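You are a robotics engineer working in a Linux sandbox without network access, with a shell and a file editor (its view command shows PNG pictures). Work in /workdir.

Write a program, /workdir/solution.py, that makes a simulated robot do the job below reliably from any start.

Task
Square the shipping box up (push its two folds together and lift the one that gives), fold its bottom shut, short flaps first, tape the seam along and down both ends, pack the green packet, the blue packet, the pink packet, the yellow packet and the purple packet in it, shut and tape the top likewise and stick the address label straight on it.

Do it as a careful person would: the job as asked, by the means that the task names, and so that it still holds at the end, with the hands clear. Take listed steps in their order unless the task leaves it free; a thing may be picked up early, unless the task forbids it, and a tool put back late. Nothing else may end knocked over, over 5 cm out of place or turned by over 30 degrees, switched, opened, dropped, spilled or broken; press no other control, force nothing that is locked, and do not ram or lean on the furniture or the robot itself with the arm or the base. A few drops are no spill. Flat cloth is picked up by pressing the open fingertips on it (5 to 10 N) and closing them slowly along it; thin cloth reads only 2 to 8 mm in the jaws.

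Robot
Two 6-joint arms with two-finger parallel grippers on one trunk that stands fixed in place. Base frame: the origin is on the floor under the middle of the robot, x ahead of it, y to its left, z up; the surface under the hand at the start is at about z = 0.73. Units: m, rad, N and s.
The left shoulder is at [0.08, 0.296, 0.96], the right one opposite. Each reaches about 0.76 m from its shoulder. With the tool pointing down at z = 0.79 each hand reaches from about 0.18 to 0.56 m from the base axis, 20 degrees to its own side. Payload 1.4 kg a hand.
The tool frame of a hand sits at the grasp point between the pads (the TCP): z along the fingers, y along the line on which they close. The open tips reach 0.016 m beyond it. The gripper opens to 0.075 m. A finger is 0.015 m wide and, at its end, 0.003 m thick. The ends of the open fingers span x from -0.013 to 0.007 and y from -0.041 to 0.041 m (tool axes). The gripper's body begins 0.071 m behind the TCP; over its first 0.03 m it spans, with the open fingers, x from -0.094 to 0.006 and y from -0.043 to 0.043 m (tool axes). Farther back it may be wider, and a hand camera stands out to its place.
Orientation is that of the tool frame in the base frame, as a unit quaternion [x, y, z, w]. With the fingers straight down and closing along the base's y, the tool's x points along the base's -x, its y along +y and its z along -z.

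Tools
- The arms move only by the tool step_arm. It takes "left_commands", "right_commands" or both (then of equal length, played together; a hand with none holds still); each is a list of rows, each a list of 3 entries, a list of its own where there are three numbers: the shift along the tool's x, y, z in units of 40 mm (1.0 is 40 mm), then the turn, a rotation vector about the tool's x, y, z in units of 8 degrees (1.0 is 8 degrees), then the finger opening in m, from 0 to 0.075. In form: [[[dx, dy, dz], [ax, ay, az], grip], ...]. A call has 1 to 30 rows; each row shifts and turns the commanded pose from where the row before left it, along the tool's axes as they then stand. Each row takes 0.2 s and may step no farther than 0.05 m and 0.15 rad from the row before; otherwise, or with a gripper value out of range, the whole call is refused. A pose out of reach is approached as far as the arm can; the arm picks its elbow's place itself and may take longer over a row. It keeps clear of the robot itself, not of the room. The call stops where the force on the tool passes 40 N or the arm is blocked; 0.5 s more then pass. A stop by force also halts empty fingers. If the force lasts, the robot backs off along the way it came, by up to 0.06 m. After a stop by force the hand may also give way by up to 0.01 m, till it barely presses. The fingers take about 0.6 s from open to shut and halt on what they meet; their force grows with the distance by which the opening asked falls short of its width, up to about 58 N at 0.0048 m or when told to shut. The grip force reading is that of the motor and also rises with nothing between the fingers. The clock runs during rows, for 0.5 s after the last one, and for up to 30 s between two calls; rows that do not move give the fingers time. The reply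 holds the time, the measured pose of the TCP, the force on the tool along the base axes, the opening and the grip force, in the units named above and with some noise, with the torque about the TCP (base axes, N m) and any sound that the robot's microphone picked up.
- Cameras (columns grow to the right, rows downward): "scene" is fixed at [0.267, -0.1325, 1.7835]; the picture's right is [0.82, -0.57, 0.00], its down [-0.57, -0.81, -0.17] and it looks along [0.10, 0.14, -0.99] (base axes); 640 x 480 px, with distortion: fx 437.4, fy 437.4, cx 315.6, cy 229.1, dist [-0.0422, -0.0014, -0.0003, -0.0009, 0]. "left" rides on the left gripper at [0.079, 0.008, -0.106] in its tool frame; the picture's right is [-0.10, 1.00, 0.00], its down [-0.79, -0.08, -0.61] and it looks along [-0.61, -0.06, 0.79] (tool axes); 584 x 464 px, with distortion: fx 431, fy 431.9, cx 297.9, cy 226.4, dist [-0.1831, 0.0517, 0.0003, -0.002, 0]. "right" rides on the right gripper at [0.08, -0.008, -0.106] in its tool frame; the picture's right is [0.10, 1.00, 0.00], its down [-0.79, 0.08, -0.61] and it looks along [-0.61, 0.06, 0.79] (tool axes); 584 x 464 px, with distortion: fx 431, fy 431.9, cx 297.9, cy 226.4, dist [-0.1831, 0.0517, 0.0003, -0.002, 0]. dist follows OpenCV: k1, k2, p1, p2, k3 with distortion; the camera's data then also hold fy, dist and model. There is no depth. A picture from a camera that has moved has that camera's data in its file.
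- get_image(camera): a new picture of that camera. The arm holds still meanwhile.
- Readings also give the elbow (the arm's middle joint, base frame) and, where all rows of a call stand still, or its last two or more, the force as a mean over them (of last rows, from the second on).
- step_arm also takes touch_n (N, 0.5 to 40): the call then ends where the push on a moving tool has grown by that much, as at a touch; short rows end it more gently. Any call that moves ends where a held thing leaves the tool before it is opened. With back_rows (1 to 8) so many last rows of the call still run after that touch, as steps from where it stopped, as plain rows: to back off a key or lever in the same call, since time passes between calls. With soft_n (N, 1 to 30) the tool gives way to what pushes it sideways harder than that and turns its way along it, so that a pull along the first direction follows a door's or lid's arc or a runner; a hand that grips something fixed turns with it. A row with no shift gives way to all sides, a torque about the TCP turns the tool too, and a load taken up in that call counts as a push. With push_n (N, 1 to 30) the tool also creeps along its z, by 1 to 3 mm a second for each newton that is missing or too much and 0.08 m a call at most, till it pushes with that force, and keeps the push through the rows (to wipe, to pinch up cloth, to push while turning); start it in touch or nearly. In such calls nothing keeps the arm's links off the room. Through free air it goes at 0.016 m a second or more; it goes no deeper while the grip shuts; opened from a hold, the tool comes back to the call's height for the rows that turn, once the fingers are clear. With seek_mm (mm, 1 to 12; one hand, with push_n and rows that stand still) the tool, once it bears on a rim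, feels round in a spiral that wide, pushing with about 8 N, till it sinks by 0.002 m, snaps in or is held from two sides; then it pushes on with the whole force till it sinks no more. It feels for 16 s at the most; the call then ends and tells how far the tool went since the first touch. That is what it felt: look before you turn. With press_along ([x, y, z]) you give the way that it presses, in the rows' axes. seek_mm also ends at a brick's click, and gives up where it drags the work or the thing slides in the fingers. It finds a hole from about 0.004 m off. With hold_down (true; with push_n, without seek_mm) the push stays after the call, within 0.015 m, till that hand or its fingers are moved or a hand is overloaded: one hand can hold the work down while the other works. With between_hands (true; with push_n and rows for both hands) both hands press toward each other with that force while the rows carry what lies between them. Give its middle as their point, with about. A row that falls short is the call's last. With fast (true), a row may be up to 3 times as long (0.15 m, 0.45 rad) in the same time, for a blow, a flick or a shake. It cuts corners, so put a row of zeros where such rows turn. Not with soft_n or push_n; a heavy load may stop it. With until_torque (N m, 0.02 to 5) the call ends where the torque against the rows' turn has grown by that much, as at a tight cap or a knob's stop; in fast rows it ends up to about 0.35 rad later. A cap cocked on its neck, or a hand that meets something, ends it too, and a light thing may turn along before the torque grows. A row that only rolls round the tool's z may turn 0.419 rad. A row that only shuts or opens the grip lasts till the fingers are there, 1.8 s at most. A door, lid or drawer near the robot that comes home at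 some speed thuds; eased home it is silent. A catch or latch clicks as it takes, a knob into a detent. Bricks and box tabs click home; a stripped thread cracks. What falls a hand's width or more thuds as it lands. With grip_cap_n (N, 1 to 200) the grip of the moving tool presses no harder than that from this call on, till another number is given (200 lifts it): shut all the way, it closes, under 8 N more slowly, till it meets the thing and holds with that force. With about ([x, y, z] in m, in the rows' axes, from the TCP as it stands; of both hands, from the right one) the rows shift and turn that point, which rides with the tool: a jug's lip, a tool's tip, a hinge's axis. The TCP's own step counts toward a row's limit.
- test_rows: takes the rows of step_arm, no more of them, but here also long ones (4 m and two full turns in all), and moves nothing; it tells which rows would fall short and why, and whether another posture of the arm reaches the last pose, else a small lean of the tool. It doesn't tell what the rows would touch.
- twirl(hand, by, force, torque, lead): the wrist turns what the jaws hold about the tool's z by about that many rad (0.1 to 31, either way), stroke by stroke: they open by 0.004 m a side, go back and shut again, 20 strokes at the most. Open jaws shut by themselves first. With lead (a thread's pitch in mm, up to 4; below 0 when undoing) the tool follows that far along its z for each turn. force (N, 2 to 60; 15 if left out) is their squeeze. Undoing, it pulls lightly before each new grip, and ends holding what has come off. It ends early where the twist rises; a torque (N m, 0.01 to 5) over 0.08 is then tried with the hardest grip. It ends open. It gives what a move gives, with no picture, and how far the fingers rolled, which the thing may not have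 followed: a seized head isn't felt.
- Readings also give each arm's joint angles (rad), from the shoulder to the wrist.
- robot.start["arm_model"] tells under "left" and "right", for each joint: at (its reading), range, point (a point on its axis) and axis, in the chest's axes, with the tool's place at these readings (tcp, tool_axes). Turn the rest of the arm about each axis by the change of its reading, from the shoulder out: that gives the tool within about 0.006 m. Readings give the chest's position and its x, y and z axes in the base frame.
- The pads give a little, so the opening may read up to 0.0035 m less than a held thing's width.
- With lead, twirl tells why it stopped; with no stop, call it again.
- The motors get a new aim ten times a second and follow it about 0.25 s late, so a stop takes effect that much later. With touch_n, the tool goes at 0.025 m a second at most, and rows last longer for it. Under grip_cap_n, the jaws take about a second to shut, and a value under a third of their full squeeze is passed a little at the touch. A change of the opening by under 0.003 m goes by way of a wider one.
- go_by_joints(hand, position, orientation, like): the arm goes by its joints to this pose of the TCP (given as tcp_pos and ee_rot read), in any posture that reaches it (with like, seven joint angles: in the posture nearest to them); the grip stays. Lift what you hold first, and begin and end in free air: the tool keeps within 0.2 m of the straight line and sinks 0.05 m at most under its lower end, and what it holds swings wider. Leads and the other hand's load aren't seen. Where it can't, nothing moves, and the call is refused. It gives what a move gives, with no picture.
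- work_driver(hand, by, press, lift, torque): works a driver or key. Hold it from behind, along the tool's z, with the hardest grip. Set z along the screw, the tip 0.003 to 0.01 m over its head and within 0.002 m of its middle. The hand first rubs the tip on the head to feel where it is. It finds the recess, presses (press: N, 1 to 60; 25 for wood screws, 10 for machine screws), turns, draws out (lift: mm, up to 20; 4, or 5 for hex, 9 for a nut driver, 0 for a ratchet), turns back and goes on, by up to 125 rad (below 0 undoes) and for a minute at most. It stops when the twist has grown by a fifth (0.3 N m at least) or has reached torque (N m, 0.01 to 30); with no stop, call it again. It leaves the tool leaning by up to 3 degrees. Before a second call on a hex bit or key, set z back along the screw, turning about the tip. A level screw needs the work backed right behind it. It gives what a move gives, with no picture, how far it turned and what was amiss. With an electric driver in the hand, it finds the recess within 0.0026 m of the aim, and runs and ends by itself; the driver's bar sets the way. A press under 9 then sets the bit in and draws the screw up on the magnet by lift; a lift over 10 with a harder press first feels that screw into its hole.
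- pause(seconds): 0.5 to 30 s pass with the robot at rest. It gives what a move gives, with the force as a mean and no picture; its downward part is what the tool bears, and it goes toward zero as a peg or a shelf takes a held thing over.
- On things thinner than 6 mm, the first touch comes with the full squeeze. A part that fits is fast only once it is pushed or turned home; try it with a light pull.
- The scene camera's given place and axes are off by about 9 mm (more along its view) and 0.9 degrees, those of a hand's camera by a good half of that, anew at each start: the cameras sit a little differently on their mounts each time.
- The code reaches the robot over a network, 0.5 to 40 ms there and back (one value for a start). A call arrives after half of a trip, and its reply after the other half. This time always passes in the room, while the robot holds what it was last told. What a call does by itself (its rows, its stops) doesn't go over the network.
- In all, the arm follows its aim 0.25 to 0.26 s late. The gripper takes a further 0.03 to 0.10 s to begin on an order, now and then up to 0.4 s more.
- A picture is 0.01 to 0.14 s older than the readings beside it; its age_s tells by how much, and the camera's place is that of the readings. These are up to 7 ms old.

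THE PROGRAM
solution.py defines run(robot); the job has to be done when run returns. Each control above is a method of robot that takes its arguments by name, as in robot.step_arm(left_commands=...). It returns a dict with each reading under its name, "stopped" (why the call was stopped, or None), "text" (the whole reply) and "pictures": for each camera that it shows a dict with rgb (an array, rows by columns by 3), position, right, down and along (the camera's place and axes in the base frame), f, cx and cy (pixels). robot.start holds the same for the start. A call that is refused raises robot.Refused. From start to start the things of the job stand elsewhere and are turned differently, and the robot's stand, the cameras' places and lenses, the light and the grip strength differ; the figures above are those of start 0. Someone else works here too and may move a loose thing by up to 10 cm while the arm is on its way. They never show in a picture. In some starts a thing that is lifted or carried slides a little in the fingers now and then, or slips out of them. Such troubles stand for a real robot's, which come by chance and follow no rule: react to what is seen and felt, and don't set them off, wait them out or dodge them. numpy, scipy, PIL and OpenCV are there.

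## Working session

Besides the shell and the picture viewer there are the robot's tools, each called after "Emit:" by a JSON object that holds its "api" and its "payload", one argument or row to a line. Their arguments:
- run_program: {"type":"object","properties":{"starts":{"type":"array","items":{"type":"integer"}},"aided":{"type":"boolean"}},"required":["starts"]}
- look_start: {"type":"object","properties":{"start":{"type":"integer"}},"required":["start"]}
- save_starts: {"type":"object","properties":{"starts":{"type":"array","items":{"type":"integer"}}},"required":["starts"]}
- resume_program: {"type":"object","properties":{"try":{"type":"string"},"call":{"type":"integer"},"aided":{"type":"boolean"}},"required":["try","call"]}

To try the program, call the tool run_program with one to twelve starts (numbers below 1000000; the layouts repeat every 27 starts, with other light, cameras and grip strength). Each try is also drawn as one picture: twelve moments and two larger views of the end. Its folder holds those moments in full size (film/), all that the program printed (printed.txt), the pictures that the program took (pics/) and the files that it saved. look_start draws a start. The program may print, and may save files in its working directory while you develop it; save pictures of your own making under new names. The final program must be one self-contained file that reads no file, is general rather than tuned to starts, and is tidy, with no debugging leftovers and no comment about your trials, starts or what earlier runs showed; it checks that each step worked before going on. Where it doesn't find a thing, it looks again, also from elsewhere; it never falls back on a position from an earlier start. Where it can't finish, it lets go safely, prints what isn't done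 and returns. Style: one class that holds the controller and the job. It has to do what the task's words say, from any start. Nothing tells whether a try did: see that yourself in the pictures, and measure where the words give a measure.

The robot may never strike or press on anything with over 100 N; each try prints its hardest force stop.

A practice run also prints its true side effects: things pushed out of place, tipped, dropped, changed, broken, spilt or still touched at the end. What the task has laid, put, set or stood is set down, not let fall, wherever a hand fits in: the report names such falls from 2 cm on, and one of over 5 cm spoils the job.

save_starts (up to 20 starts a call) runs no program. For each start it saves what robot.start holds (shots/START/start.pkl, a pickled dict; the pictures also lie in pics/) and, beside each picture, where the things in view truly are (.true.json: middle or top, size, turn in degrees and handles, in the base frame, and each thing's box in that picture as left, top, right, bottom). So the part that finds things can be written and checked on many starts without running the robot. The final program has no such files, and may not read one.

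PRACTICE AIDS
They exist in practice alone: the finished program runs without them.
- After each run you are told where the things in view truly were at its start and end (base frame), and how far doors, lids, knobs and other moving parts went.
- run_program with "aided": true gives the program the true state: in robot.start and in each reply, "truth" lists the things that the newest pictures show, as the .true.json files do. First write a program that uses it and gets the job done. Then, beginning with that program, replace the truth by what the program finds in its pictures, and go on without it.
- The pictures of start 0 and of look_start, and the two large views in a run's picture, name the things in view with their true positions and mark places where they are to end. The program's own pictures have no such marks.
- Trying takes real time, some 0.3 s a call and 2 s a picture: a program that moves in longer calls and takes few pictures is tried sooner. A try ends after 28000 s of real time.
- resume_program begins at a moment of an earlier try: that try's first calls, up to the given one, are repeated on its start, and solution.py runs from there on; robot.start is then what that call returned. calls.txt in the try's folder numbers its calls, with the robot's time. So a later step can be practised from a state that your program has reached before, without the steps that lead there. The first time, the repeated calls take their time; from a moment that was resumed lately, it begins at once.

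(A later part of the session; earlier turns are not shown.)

```bash
cd /workdir; wc -l src/*.py dev/*.py; cat src/00_head.py
```

```text
   124 src/00_head.py
   105 src/10_arm.py
   112 src/20_move.py
   143 src/25_room.py
   185 src/30_calib.py
    18 src/40_box.py
    82 src/45_square.py
    82 src/50_turn.py
    97 src/55_flaps.py
    90 src/60_gun.py
    60 src/65_tape.py
    60 dev/ba.py
    42 dev/ba2.py
    49 dev/core.py
    29 dev/dry.py
     3 dev/e1.py
    11 dev/e10.py
    26 dev/e11.py
    31 dev/e12.py
    45 dev/e13.py
    39 dev/e14.py
    32 dev/e15.py
    36 dev/e16.py
    22 dev/e17.py
    23 dev/e2.py
    13 dev/e3.py
    37 dev/e4.py
     8 dev/e5.py
    18 dev/e6.py
    19 dev/e7.py
     9 dev/e8.py
     4 dev/e9.py
    19 dev/e_cal.py
    45 dev/fitk.py
   140 dev/harness.py
    45 dev/kin.py
   121 dev/lib.py
    23 dev/mk.py
    14 dev/mkcal.py
    17 dev/mont.py
    27 dev/plot.py
    44 dev/t_anchor.py
    25 dev/t_cal.py
    27 dev/t_fit2.py
    17 dev/t_fric.py
    26 dev/t_pick.py
    33 dev/t_poses.py
    29 dev/t_tape.py
    15 dev/t_tape2.py
  2321 total
"""Square up, tape, pack, close and label a shipping box with two soft six-joint arms."""
from collections import namedtuple
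from functools import lru_cache, partial

import cv2
import numpy as np
from scipy.spatial.distance import cdist
from scipy.spatial.transform import Rotation

HANDS = ("left", "right")
SIDE = {"left": 1.0, "right": -1.0}
OTHER = {"left": "right", "right": "left"}
JOINTS = [0, 1, 3, 4, 5, 6]
X, Y, Z = np.eye(3)
OPEN = 0.075
TABLE = 0.73
ARM_ROOT, SHOULDER = np.array([0.06, 0.3, 0.0]), 0.02  # the left arm's upright axis from the chest; the shoulder from it
LINKS = np.array([[0.0, 0.0, 0.264], [-0.06, 0.0, 0.245], [0.0, 0.0, 0.074]])  # of an arm that points straight up
WRIST_TO_TCP = np.array([0.044, 0.0, 0.1662])
STIFFNESS = np.array([80.0, 80.0, 80.0, 10.0, 10.0, 10.0])  # N m per rad
MOST_STRAIN = 0.5  # rad by which the aim may be turned beyond the hand
FRICTION = np.array([0.005, 0.012, 0.0125, 0.009, 0.008, 0.007])  # rad by which a joint trails its aim

# Postures (joint readings, the same for both arms): out of the way, and a tour that shows every joint's offset.
PARK = np.array([-0.45, -0.5, 1.9, 1.1, 1.57, 0.0])
TOUR = np.array([[0.0, -0.5, 1.9, 1.2, 1.5, -1.7], [0.7, -0.1, 2.4, 0.1, 2.2, -1.7], [0.9, 0.7, 1.2, 1.1, 2.3, -1.8],
                 [0.7, 0.7, 1.1, 0.9, 1.4, -1.3], [-0.1, 0.7, 1.4, 1.2, 0.8, -0.1], [0.4, 0.0, 2.3, 0.0, 0.8, 1.8],
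                 [-0.1, 0.5, 1.4, 1.4, 0.8, 1.8], [0.9, 0.5, 1.1, 1.3, 1.8, 1.6], [0.3, 0.0, 1.7, 1.3, 1.5, 0.3]])

# A waypoint: the TCP, the tool's axes, the opening (None keeps it) and the force (and torque) to push with.
Way = namedtuple("Way", "place rot opening push", defaults=(None, (0.0, 0.0, 0.0)))

# The outcome of a search: how roomy the best route is, the route, its joint readings and its parameters.
Choice = namedtuple("Choice", "score route path values")

# The box. Its axes run along the seam, from the front wall to the back wall, and from the bottom to the top.
# Walls are in the order left, right, front, back; flaps[0] are the bottom's angles (0 open, 90 shut), flaps[1] the top's.
Box = namedtuple("Box", "centre rot skew flaps")
LENGTH, WIDTH, CARD, FLAP = 0.24, 0.17, 0.0035, 0.086
END = LENGTH / 2 + CARD
HALF_HEIGHT = np.array([0.047, 0.047, 0.0505, 0.0505])
REACH = 0.066  # how far from its crease a flap is pushed
CREASE = ([0, 16, 60, 100, 150], [0, 1.9, 2.1, 1.7, 1.1])  # a flap's angle, and its moment in N m per m of crease

# The tape gun lying on its side: x to its nose, z up, from the middle of its outline.
ROLLER, ROLLER_RADIUS = np.array([0.139, -0.051, 0.0]), 0.012
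ROLL, ROLL_RADIUS = np.array([0.035, 0.008, 0.0]), 0.054
HANDLE = np.array([-0.055, -0.0175, -0.019])  # where the fingertips go
BACKWARD_LEAN = 8.0
TAIL = 0.055  # how far the tape goes down the end walls
WALL_PRESS, TOP_PRESS = 4.7, 6.0  # enough to stick the tape, too little to twist the gun in the jaws
LAST_TILT, CUT_TILT = -52.0, -28.0  # on the far wall the blade stands clear at the first and bites at the second
GUN_MASS, GUN_BALANCE, GUN_HEIGHT = 0.47, np.array([-0.01, -0.005, 0.0]), 0.029
GUN_PARTS = [((-0.093, -0.017, 0.0), (0.062, 0.012, 0.016)), ((0.035, 0.008, 0.0), (0.054, 0.054, 0.029)),
             ((0.115, -0.03, 0.0), (0.038, 0.033, 0.029))]

# Solid things are blocks: a centre, axes and half sizes.
FIXED = [(np.array([0.5, 0.0, TABLE - 0.5]), np.eye(3), np.array([2.0, 2.0, 0.5])),
         (np.array([0.055, 0.0, 0.85]), np.eye(3), np.array([0.115, 0.41, 0.04]))]
BERTH = 0.016  # the room that moving parts want around them


class Setback(Exception):
    """A step can't be done as things stand."""


def unit(v):
    v = np.asarray(v, float)
    return v / np.sqrt(v @ v)


def turn(vector):
    """Rotation matrix of a rotation vector."""
    return cv2.Rodrigues(np.asarray(vector, float))[0]


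def spun(axis, angles):
    """Rotation matrices about the x, y or z axis (0, 1, 2)."""
    out, i, k = np.zeros(np.shape(angles) + (3, 3)), (axis + 1) % 3, (axis + 2) % 3
    cos, sin = np.cos(angles), np.sin(angles)
    out[..., axis, axis], out[..., i, i], out[..., k, k], out[..., k, i], out[..., i, k] = 1, cos, cos, sin, -sin
    return out


def about(axis, degrees):
    return turn(unit(axis) * np.radians(degrees))


def turn_of(matrix):
    """Rotation vector of a rotation matrix."""
    return Rotation.from_matrix(matrix).as_rotvec()


def axes(z, y):
    """Tool axes with the fingers along z, closing as nearly as possible along y."""
    z = unit(z)
    y = unit(y - z * np.dot(y, z))
    return np.array([cross(y, z), y, z]).T


def leaning(forward, leftward, spin=0.0):
    """Tool axes with the fingers down, leaning toward +x and +y and spun about the vertical by so many degrees."""
    return axes([np.tan(np.radians(forward)), np.tan(np.radians(leftward)), -1], about(Z, spin) @ Y)


def heading(v):
    return np.degrees(np.arctan2(v[1], v[0]))


def touch(point, rot, opening=None, push=(0.0, 0.0, 0.0)):
    """The waypoint that brings the fingertips to a point."""
    return Way(point - rot[:, 2] * 0.015, rot, opening, np.array(push, float))


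def skew(v):
    out = np.zeros(v.shape[:-1] + (3, 3))
    out[..., 2, 1], out[..., 0, 2], out[..., 1, 0] = v[..., 0], v[..., 1], v[..., 2]
    return out - np.swapaxes(out, -1, -2)


def cross(a, b):
    return a[..., [1, 2, 0]] * b[..., [2, 0, 1]] - a[..., [2, 0, 1]] * b[..., [1, 2, 0]]
```

```bash
cd /workdir; cat src/10_arm.py src/20_move.py src/25_room.py
```

```text
class BoxPacker:
    """Controller and job. Poses are true poses in a frame level with the table; joints are as the motors read them."""

    def __init__(self, robot):
        self.robot = robot
        self.state = robot.start
        self.base = (np.array(self.state["chest axes"]).T, np.array(self.state["chest position"]))
        self.low, self.high = np.array(self.state["arm_model"]["left"]["range"])[JOINTS].T
        self.low[2] = 0.4  # short of the straight elbow
        self.offset = {hand: np.zeros(6) for hand in HANDS}
        self.aim = {hand: self.joints(hand) for hand in HANDS}
        self.goal = dict(self.aim)
        self.lead = {hand: np.zeros(6) for hand in HANDS}
        self.push = {hand: np.zeros(6) for hand in HANDS}
        self.grip = dict.fromkeys(HANDS, OPEN)
        self.load = dict.fromkeys(HANDS)
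        self.cargo = {hand: np.zeros((0, 5)) for hand in HANDS}
        self.adrift = set()
        self.random = np.random.default_rng(0)
        self.box, self.things = None, {}
        self.mount, self.lens = {}, {}
        for name, picture in self.state["pictures"].items():
            place = np.array(picture["position"])
            rot = Rotation.from_matrix(np.column_stack([picture[k] for k in ("right", "down", "along")])).as_matrix()
            if name in HANDS:
                tcp, tool = self.forward(name, self.joints(name))[:2]
                place, rot = tool.T @ (place - tcp), tool.T @ rot
            self.mount[name] = (place, rot)
            self.lens[name] = (np.array([[picture["f"], 0, picture["cx"]], [0, picture["fy"], picture["cy"]], [0, 0, 1]]),
                               np.array(picture["dist"], float))

    # ---------------------------------------------------------------- kinematics (for one posture or a stack)

    def forward(self, hand, q):
        """TCP, tool axes, and a point and the direction of each joint's axis."""
        side, (chest, origin) = SIDE[hand], self.base
        plane = chest @ spun(2, -side * q[..., 0])
        links = plane[..., None, :, :] @ spun(1, np.cumsum(q[..., 1:4], -1))
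        tool = links[..., 2, :, :] @ spun(0, side * (np.pi / 2 - q[..., 4])) @ spun(2, -side * q[..., 5])
        points, spins = np.zeros(q.shape + (3,)), np.empty(q.shape + (3,))
        points[..., 0, :] = origin + chest @ (ARM_ROOT * [1, side, 1])
        points[..., 1, :] = plane[..., 0] * SHOULDER
        points[..., 2:5, :] = (links @ LINKS[:, :, None])[..., 0]
        points = np.cumsum(points, -2)
        spins[..., 0, :], spins[..., 1:4, :] = -side * chest[:, 2], plane[..., None, :, 1]
        spins[..., 4, :], spins[..., 5, :] = -side * links[..., 2, :, 0], -side * tool[..., 2]
        return points[..., 5, :] + tool @ WRIST_TO_TCP, tool, points, spins

    def sag(self, hand, q):
        """How far the links lie from the motors' readings under their own weight and the load."""
        tcp, rot, points, spins = self.forward(hand, q)
        mass, centre = self.load[hand] or (0.0, np.zeros(3))
        masses = np.array([0.0, 1.3, 0.9, 0.45, 0.35, 0.75 + mass])
        last = tcp + rot @ (0.75 * np.array([-0.035, 0, -0.095]) + mass * centre) / masses[5]
        centres = np.concatenate([(points[..., :5, :] + points[..., 1:, :]) / 2, last[..., None, :]], -2)
        beyond = np.triu(np.ones((6, 6))) * masses
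        lever = beyond @ centres - beyond.sum(1)[:, None] * points
        torque = 9.81 * (spins[..., 1] * lever[..., 0] - spins[..., 0] * lever[..., 1]) * [0, 1, 1, 1, 1, 1]
        return np.radians(torque * [0, 0.04, 0.04, 0.25, 0.25, 0.25] + 0.15 * np.tanh(torque / 0.05))

    def true_joints(self, hand, q):
        return q + self.offset[hand] + self.sag(hand, q)

    def pose_at(self, hand, q):
        return self.forward(hand, self.true_joints(hand, q))[:2]

    def joints(self, hand):
        return np.array(self.state[hand + "_joint angles"])[JOINTS]

    def pose(self, hand):
        """Where the hand truly is."""
        return self.pose_at(hand, self.joints(hand))

    def target(self, hand):
        """Where the hand was last sent."""
        return self.pose_at(hand, self.goal[hand])

    def inverse(self, hand, place, rot):
        """Elbow-up joint readings for a pose; they leave their range the more, the farther it is out of reach."""
        side, (chest, origin) = SIDE[hand], self.base
        wrist = (place - rot @ WRIST_TO_TCP - origin) @ chest - ARM_ROOT * [1, side, 1]
        yaw = np.arctan2(wrist[..., 1], wrist[..., 0])
        tool = spun(2, -yaw) @ chest.T @ rot
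        pitch = np.arctan2(-tool[..., 2, 2], tool[..., 0, 2]) + np.pi / 2
        out = np.hypot(wrist[..., 0], wrist[..., 1]) - SHOULDER - LINKS[2, 2] * np.sin(pitch)
        up = wrist[..., 2] - LINKS[2, 2] * np.cos(pitch)
        upper, fore = np.linalg.norm(LINKS[:2], axis=1)
        stretch = (out ** 2 + up ** 2 - upper ** 2 - fore ** 2) / (2 * upper * fore)
        bend = np.arccos(np.clip(stretch, -1, 1)) - np.maximum(stretch - 1, 0)
        shoulder = np.arctan2(out, up) - np.arctan2(fore * np.sin(bend), upper + fore * np.cos(bend))
        elbow = bend - np.arctan2(LINKS[1, 0], LINKS[1, 2])
        q = np.stack([-side * yaw, shoulder, elbow, pitch - shoulder - elbow, np.arccos(np.clip(-side * tool[..., 1, 2], -1, 1)),
                      -side * np.arctan2(tool[..., 1, 0], tool[..., 1, 1])], -1)
        return q - self.offset[hand] - self.sag(hand, q)

    def slack(self, q):
        """How far the joints are from the nearest end of their range."""
        return np.minimum(q - self.low, self.high - q).min()

    def posture(self, hand, place, rot):
        q = self.inverse(hand, place, rot)
        if self.slack(q) < 0.03:
            raise Setback("a pose is out of the %s arm's reach" % hand)
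        return q

    # ---------------------------------------------------------------- motion

    def wrench_map(self, hand, q):
        """Joint torques per force and torque at the TCP, and the wrench that bears the hand's load."""
        tcp, rot, points, spins = self.forward(hand, q + self.offset[hand])
        mass, centre = self.load[hand] or (0.0, np.zeros(3))
        weight = 9.81 * mass * Z
        return np.hstack([cross(spins, tcp - points), spins]), np.r_[weight, cross(rot @ centre, weight)]

    def effort(self, hand, arm=np.zeros(3)):
        """The force with which the hand pushes, so far from the TCP, from how far its joints trail their aim."""
        q = self.joints(hand)
        jac, load = self.wrench_map(hand, q)
        torque = STIFFNESS * (self.aim[hand] - q - 0.7 * self.lead[hand]) - jac @ load
        trust = 1 / (STIFFNESS * FRICTION)
        return np.linalg.lstsq((jac[:, :3] + jac[:, 3:] @ skew(arm)) * trust[:, None], torque * trust, rcond=None)[0]

    def send(self, tracks, **options):
        """Play tracks (hand -> a row each of joints, opening and push). False if the robot stopped early."""
        count = max(len(track) for track in tracks.values())
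        for first in range(0, count, 30):
            commands = {}
            for hand, track in tracks.items():
                place, rot = self.forward(hand, self.aim[hand])[:2]
                rows = []
                for i in range(first, min(count, first + 30)):
                    q, self.grip[hand], self.push[hand] = track[min(i, len(track) - 1)]
                    self.lead[hand] = np.clip(self.lead[hand] + 4 * (q - self.goal[hand]), -FRICTION, FRICTION)
                    jac, load = self.wrench_map(hand, q)
                    strain = jac @ (self.push[hand] + load) / STIFFNESS
                    strain *= min(1.0, MOST_STRAIN / (np.linalg.norm(jac[:, 3:].T @ strain) + 1e-9))
                    aim = np.clip(q + self.lead[hand] + strain, self.low + 0.02, self.high - 0.02)
                    while True:
                        new_place, new_rot = self.forward(hand, aim)[:2]
                        shift, twist = rot.T @ (new_place - place), turn_of(rot.T @ new_rot)
                        if np.linalg.norm(shift) < 0.049 and np.linalg.norm(twist) < 0.148:
                            break
                        aim = aim + 0.15 * (self.aim[hand] - aim)
                    self.goal[hand], self.aim[hand] = q, aim
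                    rows.append([(shift / 0.04).tolist(), (np.degrees(twist) / 8).tolist(), float(self.grip[hand])])
                    place, rot = new_place, new_rot
                commands[hand + "_commands"] = rows
            self.state = self.robot.step_arm(**commands, **options)
            if self.state["stopped"] or "out of reach" in self.state["text"]:
                for hand in tracks:
                    self.goal[hand], self.aim[hand] = self.joints(hand), self.joints(hand)
                    self.lead[hand], self.push[hand] = np.zeros(6), np.zeros(6)
                self.adrift |= set(tracks)
                return False
        return True

    def resync(self):
        """After a stop the robot's aim is known only roughly. In free air, set it anew."""
        for hand in sorted(self.adrift):
            place, rot = self.forward(hand, self.aim[hand])[:2]
            back = np.array(self.state["chest axes"]).T @ self.base[0].T
            place = self.state["chest position"] + back @ (place - self.base[1])
            try:
                self.state = self.robot.go_by_joints(hand=hand, position=place.tolist(),
                                                     orientation=Rotation.from_matrix(back @ rot).as_quat().tolist(),
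                                                     like=self.state[hand + "_joint angles"])
                self.adrift.discard(hand)
            except self.robot.Refused:
                pass

    @staticmethod
    def rows_between(a, b, speed):
        """How many rows it takes from one pose to another."""
        return max(np.linalg.norm(b[0] - a[0]) / min(0.042, speed * 0.2),
                   np.linalg.norm(turn_of(a[1].T @ b[1])) / min(0.13, speed * 0.8 + 0.03))

    def swing(self, speed=0.2, **paths):
        """Go through joint readings, or lists of them, on straight lines in joint space."""
        self.resync()
        tracks = {}
        for hand, path in paths.items():
            here, rows = self.goal[hand], []
            for there in np.reshape(path, (-1, 6)):
                shares = np.linspace(0, 1, 13)
                poses = [self.forward(hand, here + (there - here) * share) for share in shares]
                clock = np.cumsum([0] + [self.rows_between(a, b, speed) + 1e-6 for a, b in zip(poses, poses[1:])])
                rows += [here + (there - here) * np.interp(t, clock, shares) for t in np.linspace(0, clock[-1], int(clock[-1]) + 2)[1:]]
                rows.append(there)
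                here = there
            tracks[hand] = [(q, self.grip[hand], np.zeros(6)) for q in rows[:-1]]
        return self.send(tracks)

    def move(self, speed=0.1, wait=0, options=None, **routes):
        """Move one hand or both on straight lines through a waypoint or a list of them."""
        routes = {hand: route if isinstance(route, list) else [route] for hand, route in routes.items()}
        here = {hand: Way(*self.target(hand), self.grip[hand], self.push[hand]) for hand in routes}
        tracks = {hand: [] for hand in routes}
        for k in range(max(len(route) for route in routes.values())):
            there, count = {}, 1
            for hand, route in routes.items():
                way = Way(*route[min(k, len(route) - 1)])
                there[hand] = way._replace(opening=here[hand].opening if way.opening is None else way.opening,
                                           push=np.r_[way.push, np.zeros(3)][:6])
                count = max(count, self.rows_between(here[hand], way, speed),
                            np.linalg.norm((there[hand].push - here[hand].push)[:3]) / (1 + 10 * speed))
            for hand in routes:
                a, b = here[hand], there[hand]
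                twist = turn_of(a.rot.T @ b.rot)
                tracks[hand] += [(self.posture(hand, a.place + (b.place - a.place) * share, a.rot @ turn(twist * share)),
                                  b.opening, a.push + (b.push - a.push) * share)
                                 for share in np.linspace(0, 1, int(np.ceil(count)) + 1)[1:]]
            here = there
        return self.send({hand: track + track[-1:] * wait for hand, track in tracks.items()}, **(options or {}))

    def fingers(self, wait=3, options=None, **openings):
        return self.send({hand: [(self.goal[hand], opening, self.push[hand])] * wait for hand, opening in openings.items()},
                         **(options or {}))

    # ---------------------------------------------------------------- clearance

    @staticmethod
    @lru_cache(maxsize=None)
    def hand_shape(opening):
        """Balls on a gripper and its camera, in the tool frame: x, y, z, radius and the room that each wants at work."""
        points = []
        for z in (0.015, 0.005, -0.005, -0.02, -0.04, -0.055):
            back = np.interp(-z, [-0.015, 0, 0.02, 0.04, 0.055], [0.006, 0.019, 0.038, 0.06, 0.092])
            thick = np.interp(-z, [-0.015, 0, 0.02, 0.04, 0.055], [0.002, 0.005, 0.012, 0.022, 0.028])
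            points += [(x, s * (opening / 2 + y), z) for x in np.linspace(0.005, -back, 2 + int(back / 0.025))
                       for s in (1, -1) for y in (0, thick)]
        wide = max(0.047, opening / 2 + 0.028)
        points += [(x, y, z) for x in np.linspace(0.006, -0.094, 5) for y in np.linspace(-wide, wide, 5) for z in (-0.064, -0.09)]
        points += [(x, y, z) for x in (0.06, 0.08, 0.1) for y in (-0.025, 0, 0.025) for z in (-0.1, -0.122, -0.145)]
        balls = [(*point, 0.0) for point in points] + [(x, 0, -0.125, 0.01) for x in (0.0, 0.02, 0.04)]
        balls = np.array(balls + [(-0.045, 0, z, 0.032) for z in (-0.11, -0.13, -0.15, -0.17, -0.2)])
        return np.c_[balls, np.minimum(BERTH, 0.17 * (0.008 - balls[:, 2]))]

    def body(self, hand, q, opening=None):
        """The balls of an arm, its gripper and its cargo in the base frame."""
        tcp, rot, points, _ = self.forward(hand, q + self.offset[hand])
        balls = np.vstack([self.hand_shape(round(self.grip[hand] if opening is None else opening, 3)), self.cargo[hand]])
        balls[:, :3] = tcp + balls[:, :3] @ rot.T
        shares = np.linspace(0.25, 1, 6)[:, None]
        links = np.vstack([points[1] + (points[2] - points[1]) * shares[2:], points[2] + (points[3] - points[2]) * shares, points[4]])
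        return np.vstack([balls, np.c_[links, np.full((len(links), 2), [0.04, BERTH])]])

    def blocks(self, box=None, but=()):
        """Everything solid, stacked; the box may be given in another state."""
        found = FIXED + [block for name, blocks in self.things.items() if name not in but for block in blocks]
        if "box" not in but and (box or self.box):
            found = found + self.panels(box or self.box)
        return tuple(np.array(part) for part in zip(*found))

    @staticmethod
    def gaps(points, blocks):
        """Signed distance of each point from the nearest block."""
        centres, rots, halves = blocks
        beyond = np.abs((points - centres[:, None]) @ rots) - halves[:, None]
        return (np.sqrt((np.maximum(beyond, 0) ** 2).sum(-1)) + np.minimum(beyond.max(-1), 0)).min(0)

    def room(self, balls, blocks, other=None, at_work=True):
        """The least share of its wanted room that any ball has, from blocks and from the other arm's balls."""
        want = balls[:, 4] if at_work else np.full(len(balls), BERTH)
        share = ((self.gaps(balls[:, :3], blocks) - balls[:, 3])[want > 0] / want[want > 0]).min()
        if other is not None:
            share = min(share, ((cdist(balls[:, :3], other[:, :3]) - other[:, 3]).min(1) - balls[:, 3]).min() / (2 * BERTH))
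        return share

    def rate(self, hand, route, scenes, others, floor):
        """How much room a route leaves, to things and to the joints' ends, and its joint readings."""
        path = self.inverse(hand, np.array([way.place for way in route]), np.array([way.rot for way in route]))
        score = min(1.5, self.slack(path) / 0.12)
        for k in self.random.permutation(len(route)):
            if score <= floor:
                break
            score = min(score, self.room(self.body(hand, path[k], route[k].opening), scenes[k], others[k]))
        return score, path

    def choose(self, hand, make, low, high, scenes=None, others=None, first=None, tries=300, enough=1.0):
        """Search between low and high for the parameters from which make() builds the roomiest route."""
        low, high = np.array(low, float), np.array(high, float)
        best = []
        for i in range(tries):
            if i == 0:
                guess = (low + high) / 2 if first is None else np.array(first, float)
            elif i < tries / 4:
                guess = self.random.uniform(low, high)
            else:
                parent = best[self.random.integers(len(best) if i < 0.75 * tries else 1)].values
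                guess = np.clip(parent + (high - low) * self.random.normal(0, 0.15 - 0.13 * i / tries, len(low)), low, high)
            route = make(*guess)
            scenes = scenes or [self.blocks()] * len(route)
            score, path = self.rate(hand, route, scenes, others or [None] * len(route), best[4].score if i > 4 else -np.inf)
            best = sorted(best + [Choice(score, route, path, guess)], key=lambda choice: -choice.score)[:5]
            if score >= enough:
                break
        return best[0]

    def travel(self, hand, goal, opening=None, speed=0.2, but=()):
        """Go to joint readings through free air, round whatever is in the way."""
        scene, other = self.blocks(but=but), self.body(OTHER[hand], self.goal[OTHER[hand]])
        openings = {self.grip[hand], self.grip[hand] if opening is None else opening}
        reach = np.array([1.0, 1.0, 0.9, 0.6, 0.5, 0.3])

        def room(q):
            return min(self.room(self.body(hand, q, gap), scene, other, False) for gap in openings)

        def nearby(q, spread):
            return np.clip(q + self.random.normal(0, spread, 6) / reach, self.low + 0.1, self.high - 0.1)

        def back_out(q):
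            branch = [q]
            while room(branch[-1]) < 1.5 and len(branch) < 12:
                branch.append(max([branch[-1]] + [nearby(branch[-1], 0.012) for _ in range(25)], key=room))
            return branch

        trees = [[back_out(q)] for q in (self.goal[hand], goal)]
        marks = np.array(trees[0][0] + trees[1][0])
        tight = np.array([room(q) for q in marks]) - 0.15

        def free(a, b):
            count = int(np.linalg.norm((b - a) * reach) / 0.03) + 1
            for share in self.random.permutation(count) + 1:
                q = a + (b - a) * share / count
                if room(q) < min(1.5, (tight + 5 * np.linalg.norm((marks - q) * reach, axis=1)).min()):
                    return False
            return True

        def length(path):
            return np.linalg.norm(np.diff(path, axis=0) * reach, axis=1).sum()

        path = trees[0][0] + trees[1][0][::-1] if free(trees[0][0][-1], trees[1][0][-1]) else None
        for i in range(3000):
            if path:
                break
            grown, far = trees[i % 2], trees[1 - i % 2]
            centre = grown[self.random.integers(len(grown))][-1] if i % 3 else (grown[0][-1] + far[0][-1]) / 2
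            q = nearby(centre, self.random.uniform(0.03, 0.4))
            branch = min(grown, key=lambda branch: length([branch[-1], q]))
            if free(branch[-1], q):
                grown.append(branch + [q])
                meet = min(far, key=lambda branch: length([branch[-1], q]))
                if free(q, meet[-1]):
                    path = (grown[-1] + meet[::-1])[::1 if i % 2 == 0 else -1]
        if not path:
            raise Setback("no free way for the %s arm" % hand)
        for i in range(30 + 5 * len(path)):
            if len(path) == 2:
                break
            k = self.random.integers(1, len(path) - 1)
            between = path[k - 1] + (path[k + 1] - path[k - 1]) * self.random.uniform()
            moved = path[k] + (between - path[k]) * self.random.uniform(0.1, 0.7) * (self.random.uniform(size=6) < 0.6)
            if free(path[k - 1], path[k + 1]):
                del path[k]
            elif length([path[k - 1], moved, path[k + 1]]) < length(path[k - 1:k + 2]) and free(path[k - 1], moved) \
                    and free(moved, path[k + 1]):
                path[k] = moved
        if opening is not None:
            self.grip[hand] = opening
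        return self.swing(speed, **{hand: path[1:]})
```

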